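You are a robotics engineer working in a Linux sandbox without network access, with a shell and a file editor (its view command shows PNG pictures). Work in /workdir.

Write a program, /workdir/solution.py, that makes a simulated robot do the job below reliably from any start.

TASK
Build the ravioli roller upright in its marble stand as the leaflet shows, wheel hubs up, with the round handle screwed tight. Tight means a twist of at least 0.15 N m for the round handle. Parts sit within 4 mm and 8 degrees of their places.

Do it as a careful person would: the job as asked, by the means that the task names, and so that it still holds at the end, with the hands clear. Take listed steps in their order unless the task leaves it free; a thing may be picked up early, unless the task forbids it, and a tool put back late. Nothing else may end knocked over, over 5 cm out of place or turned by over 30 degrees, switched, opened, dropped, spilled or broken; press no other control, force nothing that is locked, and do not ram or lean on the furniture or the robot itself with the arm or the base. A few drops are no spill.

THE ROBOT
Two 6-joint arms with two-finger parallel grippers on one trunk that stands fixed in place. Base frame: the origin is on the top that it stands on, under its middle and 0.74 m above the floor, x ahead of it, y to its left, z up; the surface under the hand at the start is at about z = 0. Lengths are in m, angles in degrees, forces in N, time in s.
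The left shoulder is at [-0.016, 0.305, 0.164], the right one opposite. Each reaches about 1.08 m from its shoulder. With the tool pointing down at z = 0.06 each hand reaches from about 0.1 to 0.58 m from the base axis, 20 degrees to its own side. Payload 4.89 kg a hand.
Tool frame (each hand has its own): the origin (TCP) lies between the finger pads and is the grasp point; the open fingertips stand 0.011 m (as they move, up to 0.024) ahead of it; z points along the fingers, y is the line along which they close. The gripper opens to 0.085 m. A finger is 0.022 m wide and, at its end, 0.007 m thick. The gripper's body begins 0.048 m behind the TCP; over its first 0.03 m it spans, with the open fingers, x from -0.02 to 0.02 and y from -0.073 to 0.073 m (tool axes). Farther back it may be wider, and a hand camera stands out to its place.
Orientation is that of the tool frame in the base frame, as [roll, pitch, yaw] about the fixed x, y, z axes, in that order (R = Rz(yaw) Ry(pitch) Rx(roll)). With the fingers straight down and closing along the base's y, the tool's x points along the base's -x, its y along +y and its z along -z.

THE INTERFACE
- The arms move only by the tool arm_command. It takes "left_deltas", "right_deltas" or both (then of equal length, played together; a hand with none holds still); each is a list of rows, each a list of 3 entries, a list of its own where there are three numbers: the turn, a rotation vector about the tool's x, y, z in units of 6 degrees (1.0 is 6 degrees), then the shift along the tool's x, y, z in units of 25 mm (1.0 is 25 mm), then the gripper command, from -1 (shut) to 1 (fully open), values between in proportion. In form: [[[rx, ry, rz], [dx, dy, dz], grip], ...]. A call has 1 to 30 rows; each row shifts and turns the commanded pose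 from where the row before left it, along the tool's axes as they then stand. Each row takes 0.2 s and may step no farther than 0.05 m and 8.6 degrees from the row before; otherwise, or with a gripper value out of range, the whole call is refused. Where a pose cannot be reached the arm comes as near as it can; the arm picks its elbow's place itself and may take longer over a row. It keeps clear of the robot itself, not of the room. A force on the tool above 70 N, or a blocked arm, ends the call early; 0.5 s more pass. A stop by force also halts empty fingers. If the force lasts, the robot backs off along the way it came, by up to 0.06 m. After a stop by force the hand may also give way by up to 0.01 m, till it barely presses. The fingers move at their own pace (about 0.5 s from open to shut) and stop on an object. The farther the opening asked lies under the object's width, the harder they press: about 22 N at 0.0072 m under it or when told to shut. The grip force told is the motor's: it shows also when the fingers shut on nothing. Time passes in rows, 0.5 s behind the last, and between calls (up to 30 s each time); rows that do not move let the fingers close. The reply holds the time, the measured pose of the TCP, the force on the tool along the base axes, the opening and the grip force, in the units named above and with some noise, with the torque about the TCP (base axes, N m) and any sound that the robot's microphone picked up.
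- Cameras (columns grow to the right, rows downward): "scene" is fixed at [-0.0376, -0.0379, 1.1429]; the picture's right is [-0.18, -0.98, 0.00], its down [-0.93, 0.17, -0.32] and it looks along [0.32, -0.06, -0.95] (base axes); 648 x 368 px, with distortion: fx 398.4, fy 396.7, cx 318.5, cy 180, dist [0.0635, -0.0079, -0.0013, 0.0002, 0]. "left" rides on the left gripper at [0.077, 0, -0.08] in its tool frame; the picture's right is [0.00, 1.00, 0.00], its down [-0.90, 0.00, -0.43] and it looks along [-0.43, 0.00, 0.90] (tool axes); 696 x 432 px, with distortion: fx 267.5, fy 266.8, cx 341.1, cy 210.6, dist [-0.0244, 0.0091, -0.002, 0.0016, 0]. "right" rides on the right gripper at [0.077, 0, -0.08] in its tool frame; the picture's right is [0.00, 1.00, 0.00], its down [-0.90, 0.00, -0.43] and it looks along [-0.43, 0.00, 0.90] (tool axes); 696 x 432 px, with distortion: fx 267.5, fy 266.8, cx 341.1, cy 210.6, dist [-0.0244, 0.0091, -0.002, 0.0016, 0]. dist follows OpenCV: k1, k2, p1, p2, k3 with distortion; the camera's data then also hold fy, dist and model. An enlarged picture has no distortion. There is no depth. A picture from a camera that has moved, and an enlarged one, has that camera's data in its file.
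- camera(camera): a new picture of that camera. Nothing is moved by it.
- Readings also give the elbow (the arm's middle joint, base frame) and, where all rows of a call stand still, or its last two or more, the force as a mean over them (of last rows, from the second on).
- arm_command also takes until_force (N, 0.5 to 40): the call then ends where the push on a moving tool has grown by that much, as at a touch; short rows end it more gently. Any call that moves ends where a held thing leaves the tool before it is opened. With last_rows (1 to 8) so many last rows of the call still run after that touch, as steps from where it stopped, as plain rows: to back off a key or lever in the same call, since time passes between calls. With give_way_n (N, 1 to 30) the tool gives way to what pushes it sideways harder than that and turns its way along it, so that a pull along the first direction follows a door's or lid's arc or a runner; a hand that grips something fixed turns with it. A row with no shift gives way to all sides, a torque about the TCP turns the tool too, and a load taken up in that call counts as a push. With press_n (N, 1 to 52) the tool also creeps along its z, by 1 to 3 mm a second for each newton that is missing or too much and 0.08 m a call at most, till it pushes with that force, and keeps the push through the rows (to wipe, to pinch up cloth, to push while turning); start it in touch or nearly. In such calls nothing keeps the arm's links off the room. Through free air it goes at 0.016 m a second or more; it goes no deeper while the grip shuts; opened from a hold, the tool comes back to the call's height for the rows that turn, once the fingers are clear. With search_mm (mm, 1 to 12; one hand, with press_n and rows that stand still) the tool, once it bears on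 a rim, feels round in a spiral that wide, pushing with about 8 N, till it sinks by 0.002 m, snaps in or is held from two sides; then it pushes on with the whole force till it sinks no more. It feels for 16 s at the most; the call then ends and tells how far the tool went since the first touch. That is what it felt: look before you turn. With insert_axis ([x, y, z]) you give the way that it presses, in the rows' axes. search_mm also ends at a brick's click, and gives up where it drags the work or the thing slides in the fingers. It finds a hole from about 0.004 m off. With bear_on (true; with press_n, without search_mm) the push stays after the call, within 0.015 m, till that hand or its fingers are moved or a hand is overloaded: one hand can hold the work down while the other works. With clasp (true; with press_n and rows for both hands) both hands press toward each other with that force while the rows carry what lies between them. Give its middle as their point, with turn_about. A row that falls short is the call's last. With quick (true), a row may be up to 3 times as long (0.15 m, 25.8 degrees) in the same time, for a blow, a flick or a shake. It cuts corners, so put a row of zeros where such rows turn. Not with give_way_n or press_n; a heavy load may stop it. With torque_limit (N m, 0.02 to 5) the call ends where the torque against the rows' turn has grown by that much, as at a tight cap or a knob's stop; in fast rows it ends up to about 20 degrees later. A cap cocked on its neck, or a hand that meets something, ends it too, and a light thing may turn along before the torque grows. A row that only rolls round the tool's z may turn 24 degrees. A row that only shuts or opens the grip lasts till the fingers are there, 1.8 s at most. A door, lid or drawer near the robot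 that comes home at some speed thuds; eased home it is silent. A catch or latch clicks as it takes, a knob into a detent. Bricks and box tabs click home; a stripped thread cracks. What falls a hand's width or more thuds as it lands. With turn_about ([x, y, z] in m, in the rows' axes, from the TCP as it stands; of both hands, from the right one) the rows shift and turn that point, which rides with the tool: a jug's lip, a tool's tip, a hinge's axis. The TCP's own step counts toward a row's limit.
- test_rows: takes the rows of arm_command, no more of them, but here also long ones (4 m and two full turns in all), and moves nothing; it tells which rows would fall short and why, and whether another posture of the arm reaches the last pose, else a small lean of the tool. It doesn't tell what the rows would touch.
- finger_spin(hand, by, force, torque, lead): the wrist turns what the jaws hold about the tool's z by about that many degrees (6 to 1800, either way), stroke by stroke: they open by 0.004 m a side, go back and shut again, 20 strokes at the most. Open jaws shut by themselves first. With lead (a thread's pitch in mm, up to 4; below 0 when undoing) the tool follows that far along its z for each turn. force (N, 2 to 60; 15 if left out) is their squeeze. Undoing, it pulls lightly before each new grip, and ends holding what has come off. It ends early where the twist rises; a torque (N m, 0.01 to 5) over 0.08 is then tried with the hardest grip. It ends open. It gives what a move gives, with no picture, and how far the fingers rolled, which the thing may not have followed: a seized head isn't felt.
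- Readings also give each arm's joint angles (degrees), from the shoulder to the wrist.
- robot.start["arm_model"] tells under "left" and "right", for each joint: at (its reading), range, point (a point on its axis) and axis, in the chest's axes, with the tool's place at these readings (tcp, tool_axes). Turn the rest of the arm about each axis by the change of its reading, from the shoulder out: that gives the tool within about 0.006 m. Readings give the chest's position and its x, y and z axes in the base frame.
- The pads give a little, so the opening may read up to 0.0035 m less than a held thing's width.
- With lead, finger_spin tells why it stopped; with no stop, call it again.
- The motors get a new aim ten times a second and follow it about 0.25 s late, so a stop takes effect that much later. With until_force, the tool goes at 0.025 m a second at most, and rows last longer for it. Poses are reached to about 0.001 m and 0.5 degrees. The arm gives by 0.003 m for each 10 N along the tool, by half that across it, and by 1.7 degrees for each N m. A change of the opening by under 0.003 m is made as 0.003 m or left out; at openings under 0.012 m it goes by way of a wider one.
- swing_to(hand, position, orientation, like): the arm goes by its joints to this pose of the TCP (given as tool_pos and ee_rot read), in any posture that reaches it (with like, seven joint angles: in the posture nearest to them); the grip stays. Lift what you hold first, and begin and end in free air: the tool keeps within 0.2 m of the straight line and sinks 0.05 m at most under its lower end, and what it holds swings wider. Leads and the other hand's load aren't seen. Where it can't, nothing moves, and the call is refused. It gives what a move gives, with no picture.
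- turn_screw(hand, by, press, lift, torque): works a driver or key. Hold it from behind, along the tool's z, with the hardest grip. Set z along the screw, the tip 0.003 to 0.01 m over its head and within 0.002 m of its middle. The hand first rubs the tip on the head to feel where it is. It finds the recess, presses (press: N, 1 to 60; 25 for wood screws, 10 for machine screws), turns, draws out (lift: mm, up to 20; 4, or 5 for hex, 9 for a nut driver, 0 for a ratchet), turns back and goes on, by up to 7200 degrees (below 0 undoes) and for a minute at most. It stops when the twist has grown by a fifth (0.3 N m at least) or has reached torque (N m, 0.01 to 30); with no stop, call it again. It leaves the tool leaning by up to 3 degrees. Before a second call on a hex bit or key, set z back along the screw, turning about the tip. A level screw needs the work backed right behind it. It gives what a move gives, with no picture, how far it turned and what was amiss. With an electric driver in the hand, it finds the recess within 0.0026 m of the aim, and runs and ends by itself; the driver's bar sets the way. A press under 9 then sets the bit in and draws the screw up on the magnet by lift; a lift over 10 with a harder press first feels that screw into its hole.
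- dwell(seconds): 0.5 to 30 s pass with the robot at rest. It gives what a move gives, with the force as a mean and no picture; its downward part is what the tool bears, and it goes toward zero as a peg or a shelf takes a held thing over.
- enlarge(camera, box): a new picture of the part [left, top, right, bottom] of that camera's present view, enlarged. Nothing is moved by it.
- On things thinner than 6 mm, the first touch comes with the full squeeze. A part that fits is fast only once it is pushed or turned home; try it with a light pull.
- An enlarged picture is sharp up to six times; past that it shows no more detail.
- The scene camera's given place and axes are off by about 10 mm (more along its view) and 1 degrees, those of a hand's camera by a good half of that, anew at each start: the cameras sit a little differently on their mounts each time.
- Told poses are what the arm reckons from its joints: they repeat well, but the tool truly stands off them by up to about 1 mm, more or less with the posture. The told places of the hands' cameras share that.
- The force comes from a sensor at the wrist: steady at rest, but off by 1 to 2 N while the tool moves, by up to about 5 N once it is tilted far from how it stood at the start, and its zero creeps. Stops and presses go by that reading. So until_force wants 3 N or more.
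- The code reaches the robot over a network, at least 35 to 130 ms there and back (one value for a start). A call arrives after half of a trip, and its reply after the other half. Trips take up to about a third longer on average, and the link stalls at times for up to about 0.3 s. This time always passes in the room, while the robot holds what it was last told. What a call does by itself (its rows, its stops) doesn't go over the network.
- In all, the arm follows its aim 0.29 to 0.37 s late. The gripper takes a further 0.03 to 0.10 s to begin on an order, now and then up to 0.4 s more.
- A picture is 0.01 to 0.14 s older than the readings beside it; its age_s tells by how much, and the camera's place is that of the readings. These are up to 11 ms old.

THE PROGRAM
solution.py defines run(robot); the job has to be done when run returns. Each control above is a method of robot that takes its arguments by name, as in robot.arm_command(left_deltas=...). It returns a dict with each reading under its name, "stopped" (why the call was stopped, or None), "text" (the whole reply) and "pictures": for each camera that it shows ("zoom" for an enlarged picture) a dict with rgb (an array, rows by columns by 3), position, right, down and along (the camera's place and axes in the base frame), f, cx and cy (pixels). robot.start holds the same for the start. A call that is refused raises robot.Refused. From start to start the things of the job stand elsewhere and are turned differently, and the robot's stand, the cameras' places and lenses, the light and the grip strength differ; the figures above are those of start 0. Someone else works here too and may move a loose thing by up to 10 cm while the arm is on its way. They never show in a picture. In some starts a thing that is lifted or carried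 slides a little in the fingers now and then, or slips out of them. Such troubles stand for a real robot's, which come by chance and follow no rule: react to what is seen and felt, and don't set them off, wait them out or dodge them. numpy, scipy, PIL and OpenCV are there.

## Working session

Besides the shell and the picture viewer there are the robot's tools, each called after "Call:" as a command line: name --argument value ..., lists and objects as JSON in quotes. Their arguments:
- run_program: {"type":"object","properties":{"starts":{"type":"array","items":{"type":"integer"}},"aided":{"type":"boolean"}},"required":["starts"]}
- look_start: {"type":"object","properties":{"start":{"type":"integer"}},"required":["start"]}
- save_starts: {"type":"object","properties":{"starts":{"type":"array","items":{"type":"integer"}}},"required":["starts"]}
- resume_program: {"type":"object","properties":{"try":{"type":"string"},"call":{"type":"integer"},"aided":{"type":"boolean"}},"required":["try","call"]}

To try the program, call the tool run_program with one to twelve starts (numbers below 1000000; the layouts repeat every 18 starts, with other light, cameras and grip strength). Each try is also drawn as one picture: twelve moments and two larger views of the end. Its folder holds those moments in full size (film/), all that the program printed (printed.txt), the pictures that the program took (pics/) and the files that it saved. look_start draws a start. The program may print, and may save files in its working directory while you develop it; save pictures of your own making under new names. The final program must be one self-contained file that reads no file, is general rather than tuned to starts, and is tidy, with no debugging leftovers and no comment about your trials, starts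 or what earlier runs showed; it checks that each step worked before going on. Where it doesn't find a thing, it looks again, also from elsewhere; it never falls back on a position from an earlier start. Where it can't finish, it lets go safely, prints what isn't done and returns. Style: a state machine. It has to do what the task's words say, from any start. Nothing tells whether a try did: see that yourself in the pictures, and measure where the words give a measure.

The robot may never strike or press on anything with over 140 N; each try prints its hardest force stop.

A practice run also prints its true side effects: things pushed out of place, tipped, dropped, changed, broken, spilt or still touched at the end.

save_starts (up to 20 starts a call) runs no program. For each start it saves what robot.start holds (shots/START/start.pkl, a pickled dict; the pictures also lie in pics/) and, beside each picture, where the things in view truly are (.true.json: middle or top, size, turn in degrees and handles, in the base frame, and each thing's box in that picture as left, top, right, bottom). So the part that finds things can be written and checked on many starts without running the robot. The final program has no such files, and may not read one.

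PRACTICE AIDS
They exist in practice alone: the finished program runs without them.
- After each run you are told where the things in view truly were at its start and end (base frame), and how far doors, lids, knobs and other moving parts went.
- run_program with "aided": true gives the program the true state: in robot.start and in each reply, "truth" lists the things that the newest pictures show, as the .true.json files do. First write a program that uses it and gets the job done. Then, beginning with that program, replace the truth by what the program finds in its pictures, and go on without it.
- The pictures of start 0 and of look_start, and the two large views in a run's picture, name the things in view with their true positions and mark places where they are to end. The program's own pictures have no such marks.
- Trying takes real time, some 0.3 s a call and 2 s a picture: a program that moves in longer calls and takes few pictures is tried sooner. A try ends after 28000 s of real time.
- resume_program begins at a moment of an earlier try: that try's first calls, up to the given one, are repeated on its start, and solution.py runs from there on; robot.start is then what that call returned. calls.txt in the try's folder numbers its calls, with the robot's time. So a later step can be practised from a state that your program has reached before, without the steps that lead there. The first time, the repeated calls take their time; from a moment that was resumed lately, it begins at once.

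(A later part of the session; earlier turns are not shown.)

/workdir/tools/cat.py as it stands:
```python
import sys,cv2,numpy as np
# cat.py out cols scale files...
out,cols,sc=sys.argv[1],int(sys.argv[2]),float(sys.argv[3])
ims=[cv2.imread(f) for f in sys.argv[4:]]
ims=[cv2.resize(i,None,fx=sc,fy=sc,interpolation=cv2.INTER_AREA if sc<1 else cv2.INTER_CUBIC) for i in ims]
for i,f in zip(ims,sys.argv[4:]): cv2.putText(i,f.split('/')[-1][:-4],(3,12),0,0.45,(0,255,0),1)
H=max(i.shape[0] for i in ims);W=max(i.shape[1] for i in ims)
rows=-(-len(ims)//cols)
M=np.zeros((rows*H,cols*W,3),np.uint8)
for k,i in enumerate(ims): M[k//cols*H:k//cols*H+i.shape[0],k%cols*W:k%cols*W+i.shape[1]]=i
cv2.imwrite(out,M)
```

View /workdir/v/b.png

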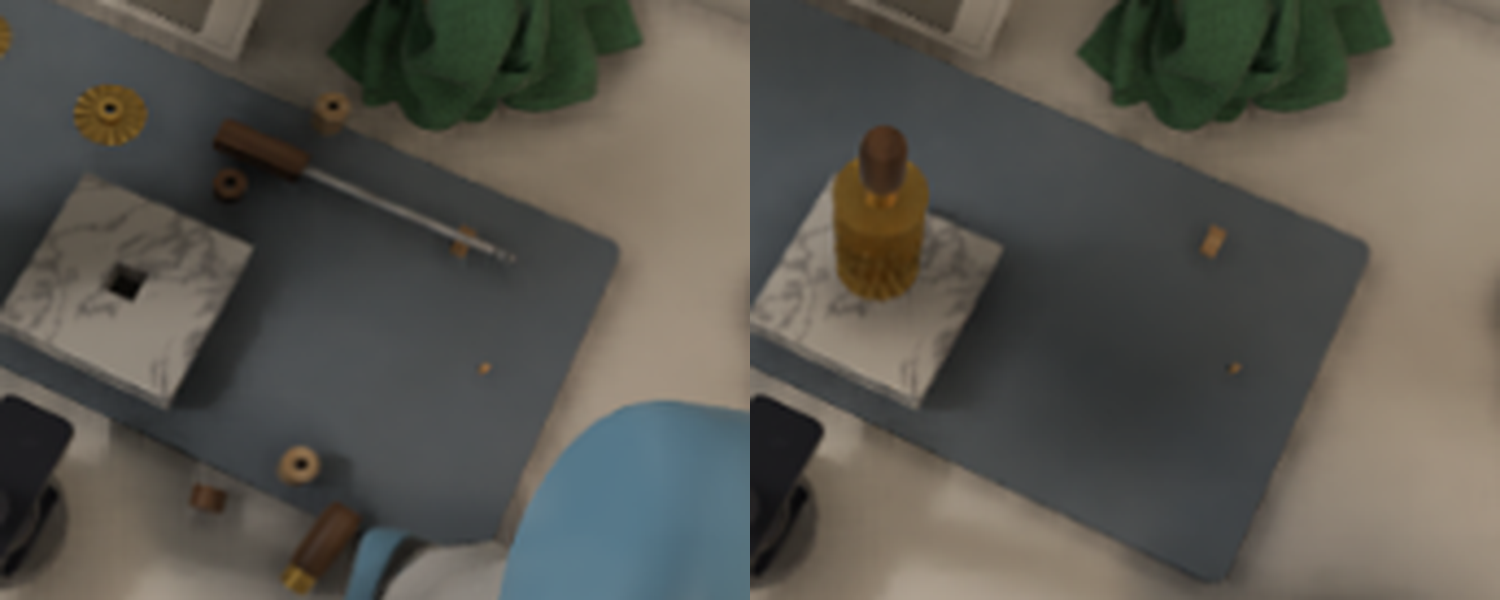

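Call:
run_program --starts '[324,325,326,327,328,329,330,331,332,333,334,335]'

```text
start 324: the program ran to its end; ended at 895 s after 532 calls; force stops 0; side effects: none; picture: runs/043_start324/film.png
truly, at the start (base frame, m): marble stand middle [0.245, -0.1, 0.032], turned -90.0 degrees; axle middle [0.4, -0.22, 0.023], turned 83.0 degrees; fluted wheel middle [0.089, -0.125, 0.007], turned -3.0 degrees; long spacer middle [0.12, -0.242, 0.012], turned 95.0 degrees; fluted wheel middle [0.17, 0.123, 0.019], turned 64.0 degrees; short spacer middle [0.184, -0.217, 0.02], turned -36.0 degrees; fluted wheel middle [0.281, 0.068, 0.019], turned -56.0 degrees; short spacer middle [0.445, -0.077, 0.02], turned -111.0 degrees; fluted wheel middle [0.386, 0.148, 0.019], turned 70.0 degrees; long spacer middle [0.439, -0.159, 0.027], turned 17.0 degrees; fluted wheel middle [0.406, 0.051, 0.019], turned 107.0 degrees; ravioli roller leaflet middle [0.573, 0.179, 0.133], turned -92.0 degrees; red tea towel middle [0.41, -0.623, 0.02], its own corners [[0.519, -0.547, 0.001], [0.467, -0.646, 0.001], [0.463, -0.658, 0.013], [0.324, -0.585, 0.006]], 22% lying open; green t-shirt middle [0.583, -0.24, 0.032], its own corners (two of the hem, then the upper outer ends) [[0.504, -0.245, 0.001], [0.576, -0.236, 0.001], [0.632, -0.339, 0.001], [0.528, -0.164, 0.001]], the middle of its top edge [0.667, -0.263, 0.005], 21% lying open; ravioli roller board middle [0.305, -0.1, 0.012], turned -90.0 degrees
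truly, at the end (base frame, m): marble stand middle [0.245, -0.1, 0.032], turned -90.0 degrees; axle middle [0.245, -0.1, 0.144], turned -179.0 degrees; fluted wheel middle [0.246, -0.1, 0.246], turned 36.0 degrees; long spacer middle [0.245, -0.1, 0.225], turned -51.0 degrees; fluted wheel middle [0.245, -0.099, 0.102], turned 121.0 degrees; fluted wheel middle [0.245, -0.1, 0.145], turned -13.0 degrees; short spacer middle [0.245, -0.099, 0.189], turned 157.0 degrees; fluted wheel middle [0.246, -0.1, 0.174], turned 23.0 degrees; long spacer middle [0.245, -0.1, 0.124], turned -72.0 degrees; fluted wheel middle [0.245, -0.099, 0.203], turned -179.0 degrees; round handle middle [0.245, -0.1, 0.29], turned -101.0 degrees
Setback: the long spacer did not go in
Setback: the right arm did not get where it was sent (stopped in row 7 (right hand): the held thing left the tool; the commanded pose is now the measured one)
The roller is built and tight.

start 325: the program ran to its end; ended at 759 s after 450 calls; force stops 0; side effects: none; picture: runs/043_start325/film.png
truly, at the start (base frame, m): marble stand middle [0.295, 0.05, 0.032], turned -90.0 degrees; axle middle [0.45, -0.07, 0.023], turned 83.0 degrees; fluted wheel middle [0.201, 0.192, 0.017], turned -75.0 degrees; fluted wheel middle [0.235, 0.307, 0.019], turned 32.0 degrees; fluted wheel middle [0.331, 0.218, 0.019], turned -56.0 degrees; short spacer middle [0.514, -0.098, 0.012], turned -90.0 degrees; fluted wheel middle [0.33, 0.304, 0.019], turned -39.0 degrees; long spacer middle [0.29, -0.177, 0.027], turned 151.0 degrees; fluted wheel middle [0.437, 0.239, 0.019], turned -70.0 degrees; round handle middle [0.36, -0.205, 0.047], turned -90.0 degrees; ravioli roller leaflet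 middle [0.63, 0.3, 0.133], turned -90.0 degrees; green t-shirt middle [0.633, -0.091, 0.032], its own corners (two of the hem, then the upper outer ends) [[0.554, -0.095, 0.001], [0.626, -0.087, 0.001], [0.682, -0.189, 0.001], [0.578, -0.014, 0.001]], the middle of its top edge [0.717, -0.113, 0.005], 21% lying open; ravioli roller board middle [0.355, 0.05, 0.012], turned -90.0 degrees; red tea towel middle [0.46, -0.473, 0.02], its own corners [[0.569, -0.397, 0.001], [0.516, -0.496, 0.001], [0.513, -0.508, 0.013], [0.373, -0.435, 0.006]], 22% lying open
truly, at the end (base frame, m): marble stand middle [0.295, 0.05, 0.032], turned -90.0 degrees; axle middle [0.295, 0.05, 0.144], turned -179.0 degrees; fluted wheel middle [0.295, 0.05, 0.246], turned -40.0 degrees; long spacer middle [0.294, 0.05, 0.124], turned -13.0 degrees; fluted wheel middle [0.294, 0.051, 0.102], turned 86.0 degrees; short spacer middle [0.295, 0.05, 0.189], turned -150.0 degrees; fluted wheel middle [0.295, 0.05, 0.174], turned -35.0 degrees; short spacer middle [0.295, 0.05, 0.16], turned -129.0 degrees; fluted wheel middle [0.295, 0.05, 0.145], turned -17.0 degrees; long spacer middle [0.295, 0.05, 0.225], turned 84.0 degrees; fluted wheel middle [0.295, 0.05, 0.203], turned -48.0 degrees; round handle middle [0.295, 0.05, 0.29], turned -48.0 degrees
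The roller is built and tight.

start 326: the program ran to its end; ended at 767 s after 473 calls; force stops 0; side effects: none; picture: runs/043_start326/film.png
truly, at the start (base frame, m): marble stand middle [0.27, 0.021, 0.032], turned 74.0 degrees; axle middle [0.406, -0.119, 0.023], turned 84.0 degrees; fluted wheel middle [0.15, -0.168, 0.015], turned 119.0 degrees; long spacer middle [0.115, -0.026, 0.015], turned 36.0 degrees; fluted wheel middle [0.16, 0.238, 0.017], turned 86.0 degrees; short spacer middle [0.126, -0.087, 0.008], turned -77.0 degrees; fluted wheel middle [0.388, 0.162, 0.019], turned -134.0 degrees; short spacer middle [0.314, -0.109, 0.02], turned 69.0 degrees; fluted wheel middle [0.292, 0.257, 0.019], turned -40.0 degrees; long spacer middle [0.359, -0.104, 0.027], turned -16.0 degrees; fluted wheel middle [0.413, 0.06, 0.019], turned -17.0 degrees; round handle middle [0.25, -0.242, 0.025], turned 37.0 degrees; ravioli roller leaflet middle [0.58, 0.25, 0.133], turned -90.0 degrees; green t-shirt middle [0.583, -0.141, 0.032], its own corners (two of the hem, then the upper outer ends) [[0.504, -0.145, 0.001], [0.576, -0.137, 0.001], [0.632, -0.239, 0.001], [0.528, -0.064, 0.001]], the middle of its top edge [0.667, -0.163, 0.005], 21% lying open; ravioli roller board middle [0.313, 0.003, 0.012], turned -91.0 degrees
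truly, at the end (base frame, m): marble stand middle [0.27, 0.021, 0.032], turned 74.0 degrees; axle middle [0.27, 0.021, 0.144], turned -106.0 degrees; fluted wheel middle [0.269, 0.022, 0.174], turned 89.0 degrees; long spacer middle [0.27, 0.022, 0.225], turned 63.0 degrees; fluted wheel middle [0.27, 0.022, 0.203], turned 130.0 degrees; short spacer middle [0.27, 0.022, 0.189], turned -64.0 degrees; fluted wheel middle [0.27, 0.022, 0.145], turned -176.0 degrees; short spacer middle [0.27, 0.022, 0.16], turned 52.0 degrees; fluted wheel middle [0.27, 0.021, 0.102], turned -9.0 degrees; long spacer middle [0.27, 0.022, 0.124], turned -13.0 degrees; fluted wheel middle [0.27, 0.022, 0.246], turned 36.0 degrees; round handle middle [0.27, 0.021, 0.29], turned -31.0 degrees
The roller is built and tight.

start 327: the program ran to its end; ended at 752 s after 455 calls; force stops 0; side effects: none; picture: runs/043_start327/film.png
truly, at the start (base frame, m): marble stand middle [0.245, 0.0, 0.032], turned -90.0 degrees; axle middle [0.4, -0.12, 0.023], turned 83.0 degrees; fluted wheel middle [0.126, -0.084, 0.007], turned 98.0 degrees; long spacer middle [0.12, 0.073, 0.015], turned -177.0 degrees; fluted wheel middle [0.152, 0.215, 0.018], turned -19.0 degrees; short spacer middle [0.178, -0.167, 0.02], turned -32.0 degrees; fluted wheel middle [0.304, 0.152, 0.019], turned -146.0 degrees; short spacer middle [0.446, 0.079, 0.02], turned -59.0 degrees; fluted wheel middle [0.28, 0.254, 0.019], turned -39.0 degrees; long spacer middle [0.375, 0.103, 0.027], turned -162.0 degrees; fluted wheel middle [0.406, 0.197, 0.019], turned -75.0 degrees; round handle middle [0.225, -0.225, 0.025], turned 87.0 degrees; green t-shirt middle [0.583, -0.141, 0.032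], its own corners (two of the hem, then the upper outer ends) [[0.504, -0.145, 0.001], [0.576, -0.137, 0.001], [0.632, -0.239, 0.001], [0.528, -0.064, 0.001]], the middle of its top edge [0.667, -0.163, 0.005], 21% lying open; ravioli roller leaflet middle [0.58, 0.25, 0.133], turned -90.0 degrees; ravioli roller board middle [0.305, 0.0, 0.012], turned -90.0 degrees
truly, at the end (base frame, m): marble stand middle [0.245, 0.0, 0.032], turned -90.0 degrees; axle middle [0.245, 0.0, 0.144], turned -179.0 degrees; fluted wheel middle [0.245, 0.0, 0.203], turned 112.0 degrees; long spacer middle [0.245, 0.0, 0.225], turned 171.0 degrees; fluted wheel middle [0.245, 0.0, 0.246], turned 12.0 degrees; fluted wheel middle [0.246, 0.0, 0.145], turned -125.0 degrees; short spacer middle [0.245, 0.0, 0.189], turned -139.0 degrees; fluted wheel middle [0.246, 0.0, 0.102], turned -5.0 degrees; long spacer middle [0.245, 0.0, 0.124], turned -151.0 degrees; fluted wheel middle [0.245, 0.0, 0.174], turned -27.0 degrees; round handle middle [0.245, 0.0, 0.29], turned -51.0 degrees
The roller is built and tight.

start 328: the program ran to its end; ended at 786 s after 475 calls; force stops 0; side effects: none; picture: runs/043_start328/film.png
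truly, at the start (base frame, m): marble stand middle [0.327, 0.023, 0.032], turned 70.0 degrees; axle middle [0.45, -0.07, 0.023], turned 87.0 degrees; fluted wheel middle [0.122, 0.08, 0.007], turned -74.0 degrees; long spacer middle [0.189, 0.039, 0.015], turned -72.0 degrees; fluted wheel middle [0.235, 0.296, 0.019], turned 176.0 degrees; short spacer middle [0.183, -0.049, 0.008], turned 137.0 degrees; fluted wheel middle [0.37, 0.218, 0.019], turned 164.0 degrees; short spacer middle [0.321, 0.146, 0.02], turned -175.0 degrees; fluted wheel middle [0.388, 0.303, 0.019], turned 167.0 degrees; long spacer middle [0.298, -0.13, 0.027], turned 149.0 degrees; fluted wheel middle [0.456, 0.201, 0.019], turned 117.0 degrees; round handle middle [0.356, -0.189, 0.025], turned 60.0 degrees; ravioli roller leaflet middle [0.63, 0.3, 0.133], turned -90.0 degrees; green t-shirt middle [0.633, -0.091, 0.032], its own corners (two of the hem, then the upper outer ends) [[0.554, -0.095, 0.001], [0.626, -0.087, 0.001], [0.682, -0.189, 0.001], [0.578, -0.014, 0.001]], the middle of its top edge [0.717, -0.113, 0.005], 21% lying open; red tea towel middle [0.46, -0.473, 0.02], its own corners [[0.569, -0.397, 0.001], [0.516, -0.496, 0.001], [0.513, -0.508, 0.013], [0.373, -0.435, 0.006]], 22% lying open; ravioli roller board middle [0.355, 0.05, 0.012], turned -90.0 degrees
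truly, at the end (base frame, m): marble stand middle [0.327, 0.023, 0.032], turned 70.0 degrees; axle middle [0.327, 0.023, 0.144], turned 161.0 degrees; fluted wheel middle [0.327, 0.022, 0.203], turned -53.0 degrees; long spacer middle [0.327, 0.022, 0.225], turned -54.0 degrees; fluted wheel middle [0.326, 0.022, 0.102], turned -130.0 degrees; short spacer middle [0.327, 0.022, 0.189], turned 135.0 degrees; fluted wheel middle [0.327, 0.023, 0.174], turned -155.0 degrees; short spacer middle [0.327, 0.023, 0.16], turned -169.0 degrees; fluted wheel middle [0.327, 0.022, 0.145], turned 158.0 degrees; long spacer middle [0.327, 0.022, 0.124], turned -167.0 degrees; fluted wheel middle [0.327, 0.022, 0.246], turned 163.0 degrees; round handle middle [0.327, 0.023, 0.29], turned 89.0 degrees
Setback: the left arm did not get where it was sent (stopped in row 5 (left hand): the held thing left the tool; the commanded pose is now the measured one)
The roller is built and tight.

start 329: the program ran to its end; ended at 723 s after 454 calls; force stops 0; side effects: none; picture: runs/043_start329/film.png
truly, at the start (base frame, m): marble stand middle [0.295, 0.1, 0.032], turned -90.0 degrees; axle middle [0.45, -0.02, 0.023], turned 83.0 degrees; long spacer middle [0.192, 0.151, 0.015], turned -41.0 degrees; fluted wheel middle [0.188, 0.355, 0.014], turned -44.0 degrees; short spacer middle [0.215, -0.078, 0.02], turned 25.0 degrees; fluted wheel middle [0.306, 0.216, 0.019], turned -79.0 degrees; short spacer middle [0.373, -0.106, 0.02], turned -48.0 degrees; fluted wheel middle [0.287, 0.354, 0.019], turned -91.0 degrees; long spacer middle [0.348, -0.057, 0.027], turned -77.0 degrees; fluted wheel middle [0.427, 0.227, 0.019], turned -158.0 degrees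; round handle middle [0.239, -0.125, 0.025], turned 85.0 degrees; ravioli roller leaflet middle [0.618, 0.361, 0.133], turned -90.0 degrees; green t-shirt middle [0.633, -0.041, 0.032], its own corners (two of the hem, then the upper outer ends) [[0.554, -0.045, 0.001], [0.626, -0.037, 0.001], [0.682, -0.139, 0.001], [0.578, 0.036, 0.001]], the middle of its top edge [0.717, -0.063, 0.005], 21% lying open; ravioli roller board middle [0.355, 0.1, 0.012], turned -90.0 degrees
truly, at the end (base frame, m): marble stand middle [0.295, 0.1, 0.032], turned -90.0 degrees; axle middle [0.295, 0.1, 0.144], turned -179.0 degrees; fluted wheel middle [0.295, 0.101, 0.246], turned 82.0 degrees; long spacer middle [0.295, 0.1, 0.225], turned 15.0 degrees; fluted wheel middle [0.295, 0.101, 0.203], turned -32.0 degrees; short spacer middle [0.295, 0.1, 0.189], turned 37.0 degrees; fluted wheel middle [0.295, 0.1, 0.145], turned -78.0 degrees; short spacer middle [0.295, 0.1, 0.16], turned -77.0 degrees; fluted wheel middle [0.295, 0.1, 0.102], turned -39.0 degrees; long spacer middle [0.295, 0.1, 0.124], turned -58.0 degrees; fluted wheel middle [0.295, 0.101, 0.174], turned -126.0 degrees; round handle middle [0.295, 0.1, 0.29], turned 62.0 degrees
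The roller is built and tight.

start 330: the program ran to its end; ended at 849 s after 535 calls; force stops 0; side effects: none; picture: runs/043_start330/film.png
truly, at the start (base frame, m): marble stand middle [0.295, -0.1, 0.032], turned -90.0 degrees; axle middle [0.45, -0.22, 0.023], turned 83.0 degrees; fluted wheel middle [0.255, 0.025, 0.019], turned -90.0 degrees; long spacer middle [0.179, -0.293, 0.012], turned -88.0 degrees; fluted wheel middle [0.217, 0.133, 0.019], turned 64.0 degrees; short spacer middle [0.188, -0.121, 0.008], turned -103.0 degrees; fluted wheel middle [0.433, 0.002, 0.019], turned -140.0 degrees; short spacer middle [0.352, -0.273, 0.02], turned -115.0 degrees; fluted wheel middle [0.33, 0.154, 0.019], turned -39.0 degrees; long spacer middle [0.398, -0.32, 0.027], turned 177.0 degrees; fluted wheel middle [0.464, 0.12, 0.019], turned -123.0 degrees; round handle middle [0.317, -0.351, 0.025], turned -166.0 degrees; ravioli roller board middle [0.355, -0.1, 0.012], turned -90.0 degrees; ravioli roller leaflet middle [0.631, 0.187, 0.133], turned -90.0 degrees; green t-shirt middle [0.633, -0.24, 0.032], its own corners (two of the hem, then the upper outer ends) [[0.554, -0.245, 0.001], [0.626, -0.236, 0.001], [0.682, -0.339, 0.001], [0.578, -0.164, 0.001]], the middle of its top edge [0.717, -0.263, 0.005], 21% lying open; red tea towel middle [0.46, -0.623, 0.02], its own corners [[0.569, -0.547, 0.001], [0.517, -0.646, 0.001], [0.513, -0.658, 0.013], [0.374, -0.585, 0.006]], 22% lying open
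truly, at the end (base frame, m): marble stand middle [0.295, -0.1, 0.032], turned -90.0 degrees; axle middle [0.295, -0.099, 0.144], turned -180.0 degrees; fluted wheel middle [0.295, -0.1, 0.174], turned -100.0 degrees; long spacer middle [0.295, -0.1, 0.225], turned 59.0 degrees; fluted wheel middle [0.295, -0.1, 0.102], turned 121.0 degrees; short spacer middle [0.295, -0.1, 0.189], turned 30.0 degrees; fluted wheel middle [0.295, -0.1, 0.203], turned -88.0 degrees; short spacer middle [0.295, -0.099, 0.16], turned -122.0 degrees; fluted wheel middle [0.296, -0.099, 0.145], turned -10.0 degrees; long spacer middle [0.295, -0.099, 0.124], turned 168.0 degrees; fluted wheel middle [0.295, -0.1, 0.246], turned -24.0 degrees; round handle middle [0.295, -0.099, 0.289], turned -28.0 degrees
Setback: the short spacer did not go in
Setback: the short spacer did not go in
Setback: the short spacer did not go in
Setback: the short spacer did not go in
Setback: the short spacer did not go in
Setback: the short spacer can't be put in its place as it is held
The roller is built and tight.

start 331: the program ran to its end; ended at 721 s after 446 calls; force stops 0; side effects: none; picture: runs/043_start331/film.png
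truly, at the start (base frame, m): marble stand middle [0.252, -0.008, 0.032], turned -90.0 degrees; axle middle [0.408, -0.127, 0.023], turned 83.0 degrees; fluted wheel middle [0.189, 0.147, 0.019], turned -170.0 degrees; long spacer middle [0.134, 0.033, 0.015], turned -132.0 degrees; fluted wheel middle [0.154, 0.246, 0.016], turned 11.0 degrees; short spacer middle [0.171, -0.179, 0.02], turned 36.0 degrees; fluted wheel middle [0.283, 0.115, 0.019], turned 114.0 degrees; short spacer middle [0.311, -0.132, 0.02], turned -93.0 degrees; fluted wheel middle [0.325, 0.251, 0.019], turned -125.0 degrees; long spacer middle [0.404, 0.027, 0.027], turned -60.0 degrees; fluted wheel middle [0.421, 0.11, 0.019], turned -171.0 degrees; round handle middle [0.219, -0.257, 0.025], turned 126.0 degrees; ravioli roller leaflet middle [0.58, 0.25, 0.133], turned -90.0 degrees; green t-shirt middle [0.583, -0.141, 0.032], its own corners (two of the hem, then the upper outer ends) [[0.504, -0.145, 0.001], [0.576, -0.137, 0.001], [0.632, -0.239, 0.001], [0.528, -0.064, 0.001]], the middle of its top edge [0.667, -0.163, 0.005], 21% lying open; ravioli roller board middle [0.312, -0.007, 0.012], turned -90.0 degrees
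truly, at the end (base frame, m): marble stand middle [0.253, -0.008, 0.032], turned -90.0 degrees; axle middle [0.253, -0.008, 0.144], turned -179.0 degrees; fluted wheel middle [0.253, -0.008, 0.145], turned -158.0 degrees; long spacer middle [0.253, -0.008, 0.225], turned -146.0 degrees; fluted wheel middle [0.253, -0.008, 0.246], turned 71.0 degrees; fluted wheel middle [0.252, -0.008, 0.174], turned 116.0 degrees; short spacer middle [0.253, -0.008, 0.189], turned -102.0 degrees; fluted wheel middle [0.252, -0.008, 0.102], turned -84.0 degrees; long spacer middle [0.253, -0.008, 0.124], turned -38.0 degrees; fluted wheel middle [0.254, -0.008, 0.203], turned -128.0 degrees; round handle middle [0.253, -0.008, 0.29], turned -76.0 degrees
The roller is built and tight.

start 332: the program ran to its end; ended at 746 s after 455 calls; force stops 0; side effects: none; picture: runs/043_start332/film.png
truly, at the start (base frame, m): marble stand middle [0.295, 0.05, 0.032], turned -90.0 degrees; axle middle [0.45, -0.07, 0.023], turned 84.0 degrees; fluted wheel middle [0.126, 0.0, 0.007], turned -169.0 degrees; long spacer middle [0.168, -0.134, 0.015], turned 9.0 degrees; fluted wheel middle [0.223, 0.269, 0.019], turned -73.0 degrees; short spacer middle [0.211, -0.081, 0.02], turned -37.0 degrees; fluted wheel middle [0.311, 0.179, 0.019], turned 65.0 degrees; short spacer middle [0.287, -0.094, 0.02], turned -173.0 degrees; fluted wheel middle [0.419, 0.305, 0.019], turned -132.0 degrees; long spacer middle [0.499, -0.109, 0.027], turned 103.0 degrees; fluted wheel middle [0.462, 0.207, 0.019], turned -67.0 degrees; round handle middle [0.404, -0.199, 0.025], turned -124.0 degrees; ravioli roller leaflet middle [0.625, 0.272, 0.133], turned -88.0 degrees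; green t-shirt middle [0.633, -0.091, 0.032], its own corners (two of the hem, then the upper outer ends) [[0.554, -0.095, 0.001], [0.626, -0.087, 0.001], [0.682, -0.189, 0.001], [0.578, -0.014, 0.001]], the middle of its top edge [0.717, -0.113, 0.005], 21% lying open
truly, at the end (base frame, m): marble stand middle [0.295, 0.05, 0.032], turned -90.0 degrees; axle middle [0.295, 0.05, 0.144], turned -179.0 degrees; fluted wheel middle [0.294, 0.05, 0.203], turned -137.0 degrees; long spacer middle [0.295, 0.05, 0.124], turned 20.0 degrees; fluted wheel middle [0.294, 0.05, 0.102], turned -32.0 degrees; short spacer middle [0.295, 0.05, 0.189], turned -42.0 degrees; fluted wheel middle [0.295, 0.05, 0.145], turned 76.0 degrees; short spacer middle [0.294, 0.05, 0.16], turned -176.0 degrees; fluted wheel middle [0.295, 0.05, 0.174], turned -173.0 degrees; long spacer middle [0.295, 0.05, 0.225], turned 165.0 degrees; fluted wheel middle [0.295, 0.05, 0.246], turned -15.0 degrees; round handle middle [0.295, 0.05, 0.29], turned 61.0 degrees
The roller is built and tight.

start 333: the program ran to its end; ended at 749 s after 452 calls; force stops 0; side effects: none; picture: runs/043_start333/film.png
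truly, at the start (base frame, m): marble stand middle [0.295, -0.1, 0.032], turned -90.0 degrees; axle middle [0.45, -0.22, 0.023], turned 83.0 degrees; fluted wheel middle [0.128, -0.126, 0.007], turned 104.0 degrees; long spacer middle [0.176, -0.267, 0.012], turned -92.0 degrees; fluted wheel middle [0.237, 0.114, 0.019], turned -81.0 degrees; short spacer middle [0.263, -0.216, 0.02], turned -162.0 degrees; fluted wheel middle [0.331, 0.068, 0.019], turned -56.0 degrees; short spacer middle [0.393, -0.113, 0.02], turned -154.0 degrees; fluted wheel middle [0.33, 0.154, 0.019], turned -39.0 degrees; long spacer middle [0.394, -0.247, 0.027], turned 34.0 degrees; fluted wheel middle [0.47, -0.002, 0.019], turned 65.0 degrees; round handle middle [0.36, -0.355, 0.047], turned -90.0 degrees; ravioli roller leaflet middle [0.63, 0.15, 0.133], turned -90.0 degrees; red tea towel middle [0.46, -0.623, 0.02], its own corners [[0.569, -0.547, 0.001], [0.517, -0.646, 0.001], [0.513, -0.658, 0.013], [0.374, -0.585, 0.006]], 22% lying open; green t-shirt middle [0.633, -0.24, 0.032], its own corners (two of the hem, then the upper outer ends) [[0.554, -0.245, 0.001], [0.626, -0.236, 0.001], [0.682, -0.339, 0.001], [0.578, -0.164, 0.001]], the middle of its top edge [0.717, -0.263, 0.005], 21% lying open; ravioli roller board middle [0.355, -0.1, 0.012], turned -90.0 degrees
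truly, at the end (base frame, m): marble stand middle [0.295, -0.1, 0.032], turned -90.0 degrees; axle middle [0.295, -0.1, 0.144], turned -179.0 degrees; fluted wheel middle [0.295, -0.1, 0.246], turned 131.0 degrees; long spacer middle [0.295, -0.1, 0.225], turned 13.0 degrees; fluted wheel middle [0.295, -0.099, 0.102], turned -13.0 degrees; fluted wheel middle [0.294, -0.1, 0.174], turned -15.0 degrees; short spacer middle [0.296, -0.1, 0.189], turned -131.0 degrees; fluted wheel middle [0.296, -0.1, 0.145], turned -9.0 degrees; long spacer middle [0.295, -0.1, 0.124], turned 25.0 degrees; fluted wheel middle [0.295, -0.1, 0.203], turned 27.0 degrees; round handle middle [0.295, -0.1, 0.289], turned -20.0 degrees
Setback: the right arm did not get where it was sent (stopped in row 5 (right hand): the held thing left the tool; the commanded pose is now the measured one)
The roller is built and tight.

start 334: the program ran to its end; ended at 815 s after 466 calls; force stops 0; side effects: none; picture: runs/043_start334/film.png
truly, at the start (base frame, m): marble stand middle [0.302, -0.005, 0.032], turned -178.0 degrees; axle middle [0.45, -0.17, 0.023], turned 84.0 degrees; long spacer middle [0.23, -0.253, 0.027], turned 69.0 degrees; fluted wheel middle [0.255, 0.161, 0.019], turned -73.0 degrees; short spacer middle [0.165, -0.248, 0.008], turned 46.0 degrees; fluted wheel middle [0.331, 0.118, 0.019], turned -56.0 degrees; short spacer middle [0.473, -0.012, 0.02], turned -101.0 degrees; fluted wheel middle [0.33, 0.204, 0.019], turned -39.0 degrees; long spacer middle [0.41, -0.07, 0.027], turned -61.0 degrees; fluted wheel middle [0.428, 0.095, 0.019], turned -5.0 degrees; round handle middle [0.267, -0.302, 0.025], turned 63.0 degrees; ravioli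 roller leaflet middle [0.63, 0.2, 0.133], turned -90.0 degrees; green t-shirt middle [0.633, -0.191, 0.032], its own corners (two of the hem, then the upper outer ends) [[0.554, -0.195, 0.001], [0.626, -0.187, 0.001], [0.682, -0.289, 0.001], [0.578, -0.114, 0.001]], the middle of its top edge [0.717, -0.213, 0.005], 21% lying open; ravioli roller board middle [0.355, -0.05, 0.012], turned -90.0 degrees
truly, at the end (base frame, m): marble stand middle [0.302, -0.005, 0.032], turned -178.0 degrees; axle middle [0.302, -0.005, 0.144], turned -178.0 degrees; fluted wheel middle [0.301, -0.005, 0.203], turned -161.0 degrees; long spacer middle [0.301, -0.004, 0.124], turned 3.0 degrees; fluted wheel middle [0.302, -0.005, 0.102], turned -47.0 degrees; short spacer middle [0.302, -0.005, 0.16], turned -21.0 degrees; fluted wheel middle [0.302, -0.004, 0.174], turned -48.0 degrees; short spacer middle [0.301, -0.005, 0.189], turned -156.0 degrees; fluted wheel middle [0.302, -0.004, 0.145], turned -8.0 degrees; long spacer middle [0.302, -0.004, 0.225], turned -42.0 degrees; fluted wheel middle [0.302, -0.004, 0.246], turned 27.0 degrees; round handle middle [0.302, -0.005, 0.289], turned -117.0 degrees
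The roller is built and tight.

start 335: the program ran to its end; ended at 923 s after 575 calls; force stops 0; side effects: none; picture: runs/043_start335/film.png
truly, at the start (base frame, m): marble stand middle [0.195, 0.05, 0.032], turned -90.0 degrees; axle middle [0.35, -0.07, 0.023], turned 83.0 degrees; fluted wheel middle [0.01, 0.187, 0.007], turned 152.0 degrees; long spacer middle [0.084, -0.044, 0.015], turned -116.0 degrees; short spacer middle [0.062, 0.075, 0.008], turned 49.0 degrees; fluted wheel middle [0.231, 0.218, 0.019], turned -56.0 degrees; short spacer middle [0.425, -0.077, 0.012], turned -85.0 degrees; fluted wheel middle [0.23, 0.304, 0.019], turned -39.0 degrees; long spacer middle [0.191, -0.157, 0.027], turned 126.0 degrees; fluted wheel middle [0.327, 0.099, 0.019], turned -100.0 degrees; round handle middle [0.074, -0.183, 0.013], turned -170.0 degrees; green t-shirt middle [0.533, -0.091, 0.032], its own corners (two of the hem, then the upper outer ends) [[0.454, -0.095, 0.001], [0.526, -0.087, 0.001], [0.582, -0.189, 0.001], [0.478, -0.014, 0.001]], the middle of its top edge [0.617, -0.113, 0.005], 21% lying open; ravioli roller leaflet middle [0.53, 0.3, 0.133], turned -90.0 degrees; red tea towel middle [0.36, -0.473, 0.02], its own corners [[0.469, -0.397, 0.001], [0.416, -0.496, 0.001], [0.413, -0.508, 0.013], [0.273, -0.435, 0.006]], 22% lying open
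truly, at the end (base frame, m): marble stand middle [0.195, 0.05, 0.032], turned -90.0 degrees; axle middle [0.195, 0.05, 0.144], turned -179.0 degrees; fluted wheel middle [0.196, 0.05, 0.174], turned 176.0 degrees; long spacer middle [0.195, 0.05, 0.225], turned -115.0 degrees; fluted wheel middle [0.195, 0.05, 0.246], turned 78.0 degrees; fluted wheel middle [0.195, 0.05, 0.145], turned -34.0 degrees; short spacer middle [0.195, 0.05, 0.16], turned -76.0 degrees; fluted wheel middle [0.195, 0.049, 0.102], turned -9.0 degrees; fluted wheel middle [0.195, 0.05, 0.203], turned -99.0 degrees; round handle middle [0.195, 0.05, 0.289], turned 13.0 degrees
Setback: the left arm did not get where it was sent (stopped in row 4 (left hand): the held thing left the tool; the commanded pose is now the measured one)
Setback: the fluted wheel can't be made out between the fingers
Setback: the fluted wheel can't be made out between the fingers
Setback: the fluted wheel can't be made out between the fingers
Setback: the fluted wheel can't be made out between the fingers
Setback: the fluted wheel can't be made out between the fingers
Setback: the fluted wheel can't be put in its place as it is held
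The roller is built and tight.
```

```bash
cd /workdir && python3 tools/cat.py v/a.png 4 0.6 $(for d in runs/043_*; do ls $d/pics/*.png | tail -1; done); grep -c "held thing left" runs/04[23]_*/printed.txt | grep -v ":0"; for s in 330 335; do echo == $s; ls runs/043_start$s/pics/*.png | xargs -n1 basename | tr '\n' ' '; echo; done
```

```text
runs/042_start313/printed.txt:1
runs/042_start314/printed.txt:1
runs/042_start318/printed.txt:2
runs/042_start319/printed.txt:1
runs/042_start320/printed.txt:1
runs/043_start324/printed.txt:1
runs/043_start328/printed.txt:1
runs/043_start333/printed.txt:1
runs/043_start335/printed.txt:1
== 330
000_left.png 000_right.png 000_scene.png 009_zoom.png 016_zoom.png 021_zoom.png 026_zoom.png 029_zoom.png 033_zoom.png 037_zoom.png 042_zoom.png 046_zoom.png 051_zoom.png 054_zoom.png 058_zoom.png 062_zoom.png 067_zoom.png 068_zoom.png 069_zoom.png 070_zoom.png 072_zoom.png 073_zoom.png 074_zoom.png 075_zoom.png 077_zoom.png 078_zoom.png 079_zoom.png 080_zoom.png 082_zoom.png 083_zoom.png 084_zoom.png 089_zoom.png 090_zoom.png 091_zoom.png 096_zoom.png 097_zoom.png 115_zoom.png 116_zoom.png 128_zoom.png 136_zoom.png 139_zoom.png 140_zoom.png 156_zoom.png 157_zoom.png 174_zoom.png 175_zoom.png 176_zoom.png 191_zoom.png 192_zoom.png 208_zoom.png 211_zoom.png 212_zoom.png 229_zoom.png 230_zoom.png 246_zoom.png 247_zoom.png 262_zoom.png 263_zoom.png 276_zoom.png 279_zoom.png 280_zoom.png 295_zoom.png 296_zoom.png 310_zoom.png 311_zoom.png 325_zoom.png 328_zoom.png 329_zoom.png 340_zoom.png 341_zoom.png 349_zoom.png 350_zoom.png 360_zoom.png 361_zoom.png 372_zoom.png 373_zoom.png 385_zoom.png 397_zoom.png 398_zoom.png 412_zoom.png 413_zoom.png 429_zoom.png 432_zoom.png 433_zoom.png 447_zoom.png 448_zoom.png 462_zoom.png 463_zoom.png 479_zoom.png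 480_zoom.png 492_zoom.png 495_zoom.png 496_zoom.png 512_zoom.png 513_zoom.png 528_zoom.png 529_zoom.png 543_zoom.png 555_zoom.png 556_zoom.png 568_zoom.png 569_zoom.png 584_zoom.png 
== 335
000_left.png 000_right.png 000_scene.png 009_zoom.png 014_zoom.png 018_zoom.png 022_zoom.png 025_zoom.png 029_zoom.png 033_zoom.png 040_zoom.png 045_zoom.png 049_zoom.png 052_zoom.png 056_zoom.png 060_zoom.png 064_zoom.png 065_zoom.png 066_zoom.png 067_zoom.png 068_zoom.png 069_zoom.png 071_zoom.png 072_zoom.png 073_zoom.png 074_zoom.png 076_zoom.png 077_zoom.png 078_zoom.png 079_zoom.png 084_zoom.png 085_zoom.png 086_zoom.png 087_zoom.png 094_zoom.png 095_zoom.png 112_zoom.png 113_zoom.png 126_zoom.png 134_zoom.png 137_zoom.png 138_zoom.png 155_zoom.png 156_zoom.png 172_zoom.png 173_zoom.png 188_zoom.png 189_zoom.png 208_zoom.png 211_zoom.png 212_zoom.png 229_zoom.png 230_zoom.png 246_zoom.png 247_zoom.png 248_zoom.png 265_zoom.png 268_zoom.png 269_zoom.png 284_zoom.png 287_zoom.png 288_zoom.png 305_zoom.png 306_zoom.png 323_zoom.png 324_zoom.png 338_zoom.png 341_zoom.png 342_zoom.png 357_zoom.png 360_zoom.png 361_zoom.png 375_zoom.png 376_zoom.png 390_zoom.png 391_zoom.png 406_zoom.png 407_zoom.png 421_zoom.png 424_zoom.png 425_zoom.png 442_zoom.png 443_zoom.png 444_zoom.png 451_zoom.png 454_zoom.png 455_zoom.png 469_zoom.png 473_zoom.png 477_zoom.png 482_zoom.png 486_zoom.png 493_zoom.png 501_zoom.png 504_zoom.png 505_zoom.png 519_zoom.png 520_zoom.png 528_zoom.png 536_zoom.png 537_zoom.png 553_zoom.png 567_zoom.png 568_zoom.png 581_zoom.png 594_zoom.png 595_zoom.png 608_zoom.png 609_zoom.png 625_zoom.png 
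```

View /workdir/v/a.png

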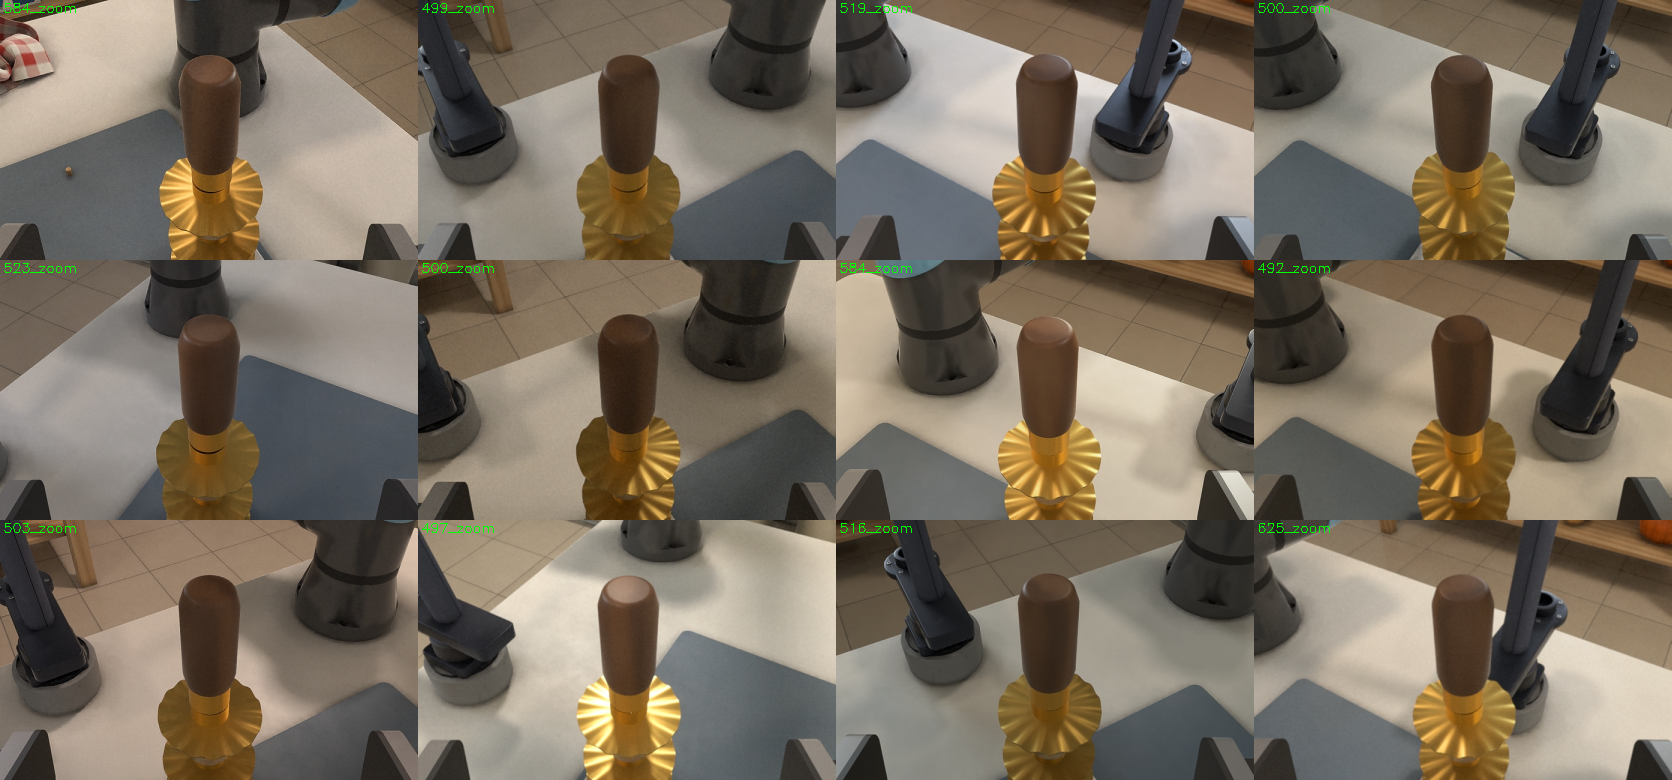

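```bash
cd /workdir && a=runs/043_start330/pics; b=runs/043_start335/pics; python3 tools/cat.py v/a.png 4 0.6 $a/262_zoom.png $a/328_zoom.png $a/329_zoom.png $a/340_zoom.png $a/349_zoom.png $a/372_zoom.png $a/385_zoom.png $a/412_zoom.png $b/454_zoom.png $b/455_zoom.png $b/469_zoom.png $b/473_zoom.png $b/486_zoom.png $b/493_zoom.png $b/505_zoom.png $b/519_zoom.png
```

```text
(no output)
```

View /workdir/v/a.png

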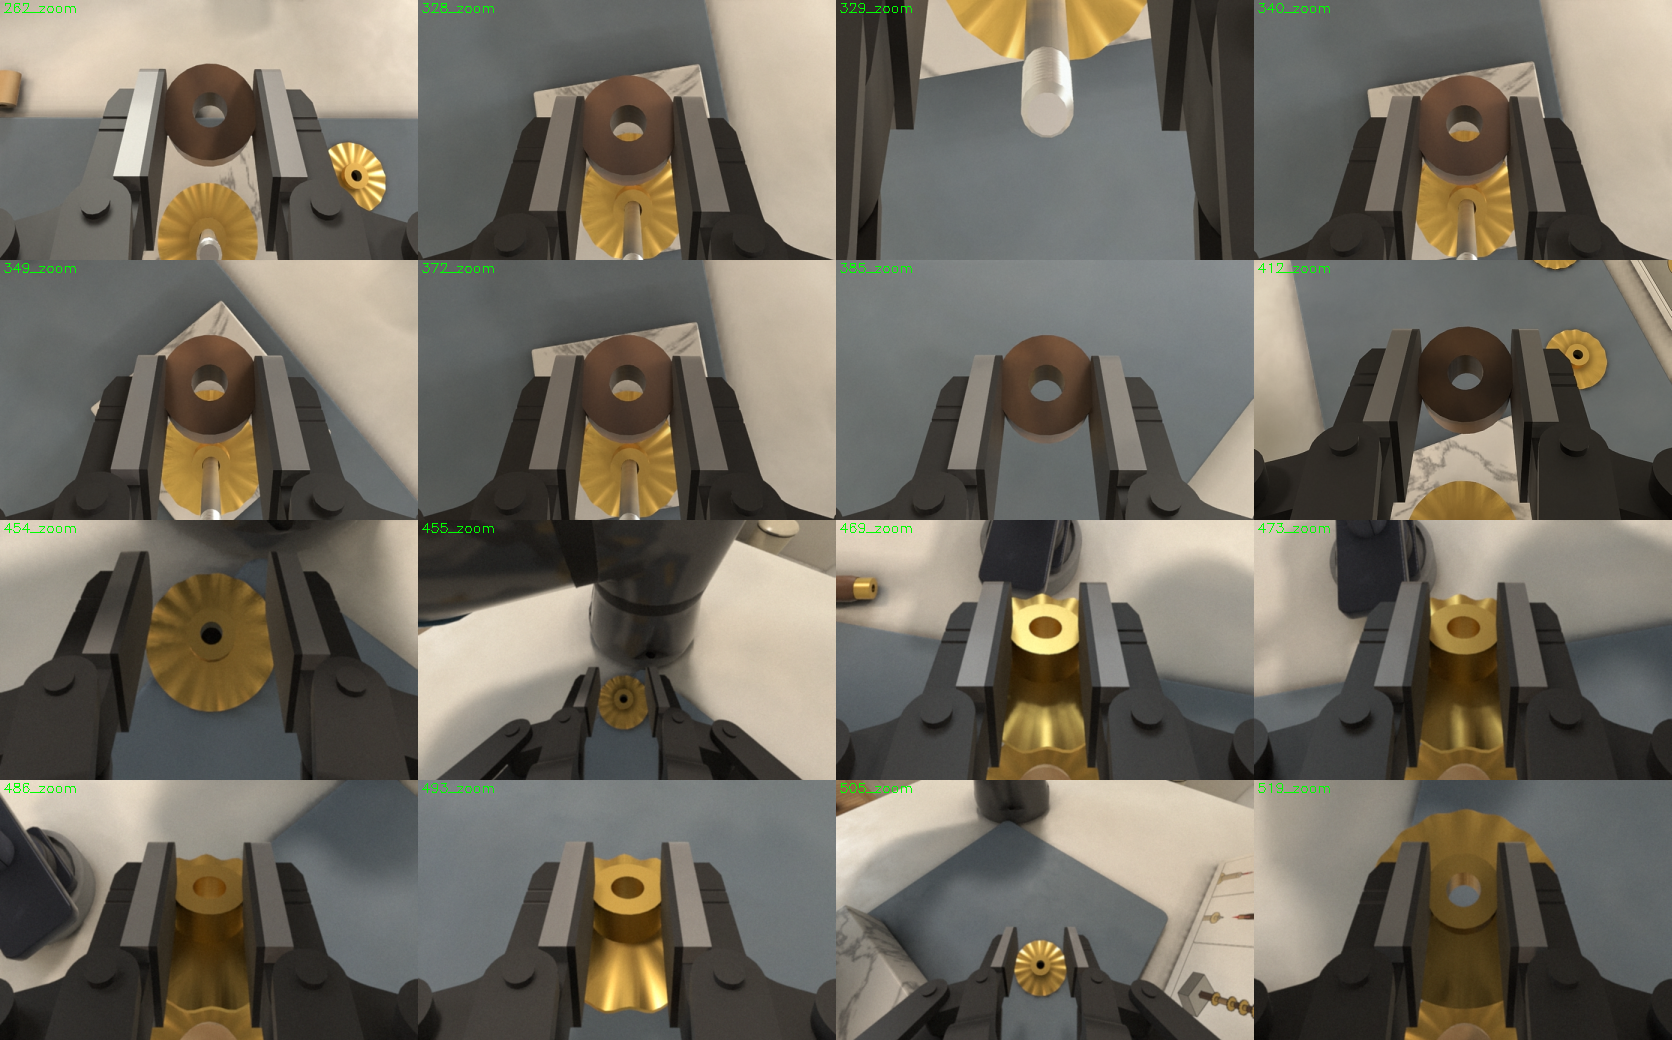

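```bash
cd /workdir && for d in runs/042_* runs/043_*; do cmp -s $d/solution.py solution.py && tail -1 $d/printed.txt; done | sort | uniq -c; cat runs/04[23]_*/printed.txt | sed 's/(stopped in row.*held thing left.*/(held thing left)/; s/left arm\|right arm/arm/' | sort | uniq -c; grep -n "^import\|^from" solution.py; grep -n "#" solution.py | grep -v "# ----"
```

```text
     24 The roller is built and tight.
     10 Setback: the arm did not get where it was sent (held thing left)
      5 Setback: the fluted wheel can't be made out between the fingers
      1 Setback: the fluted wheel can't be put in its place as it is held
      1 Setback: the long spacer did not go in
      1 Setback: the short spacer can't be put in its place as it is held
      6 Setback: the short spacer did not go in
      1 Setback: the short spacer is not where it was
     24 The roller is built and tight.
8:import itertools
9:from collections import Counter, namedtuple
10:from contextlib import suppress
11:from enum import Enum, auto
12:from functools import cached_property
14:import cv2
15:import numpy as np
16:from scipy.optimize import least_squares
17:from scipy.spatial.transform import Rotation
25:# The parts. A part's frame has its origin in the middle of its foot and z along its axis.
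283:CEILING = 0.82      # the arms stay under the head of the camera's post
329:        self.unchecked = []         # a part that was let go on the roller and is not yet known to sit right
481:FAINT = 0.07        # the contrast at which an edge counts half
571:# bodies: corner points of convex pieces; creases: other edges; solids: what hides the figure's own edges;
572:# spacing: how far apart the edges are sampled; bulk: corner points of all that is wood or brass
615:TIP_FIGURE = Figure([], [ring(0.00297, 0)] * 2 + [ring(ROD_RADIUS, -0.0014)], [], 0.0005)   # the flat top counts twice
747:        self.held = None            # the part in the fingers
748:        self.in_hand = None         # its pose in the tool frame
883:Grip = namedtuple("Grip", "lean in_hand width")     # in_hand: the part's pose in the tool frame
891:# Tilts and gaps with which a part is let go if the hand would meet the board before the part stands on it.
1143:FLAT = (10, 10, 0.01, 0.01, 0.01, 10)       # leeway of a thing that can only slide and spin on its support
1262:# The ways in which the parts may be turned where they lie.
1338:    view.screens = view.screens + scene.floors[1:]      # the board's edge may hide a part that lies on the table
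1536:# Where the cameras look down from: hand, x, y, height, azimuth.
1542:SIGHT_PAST_BODY = np.array([0, 0, -0.032])          # points in the tool frame on free lines of sight
1544:SEAT_PLAY = 0.0025          # as felt
1545:SEEN_PLAY = 0.004           # as seen from the side
1546:MOST_MISSES = 5             # with one grip
1547:MOST_SETBACKS = 14          # for one part
1548:MOST_STATES = 90            # for one part
1561:        self.arm = self.arms[0]     # the one at work
1562:        self.pick = None            # how the present part is taken
1563:        self.spot = None            # where it is to be set down, if not on the roller
1564:        self.place = None           # where the hand is putting it, as long as the hand is not clear of there
1565:        self.unseen = Counter()     # the parts that the last survey did not find
```

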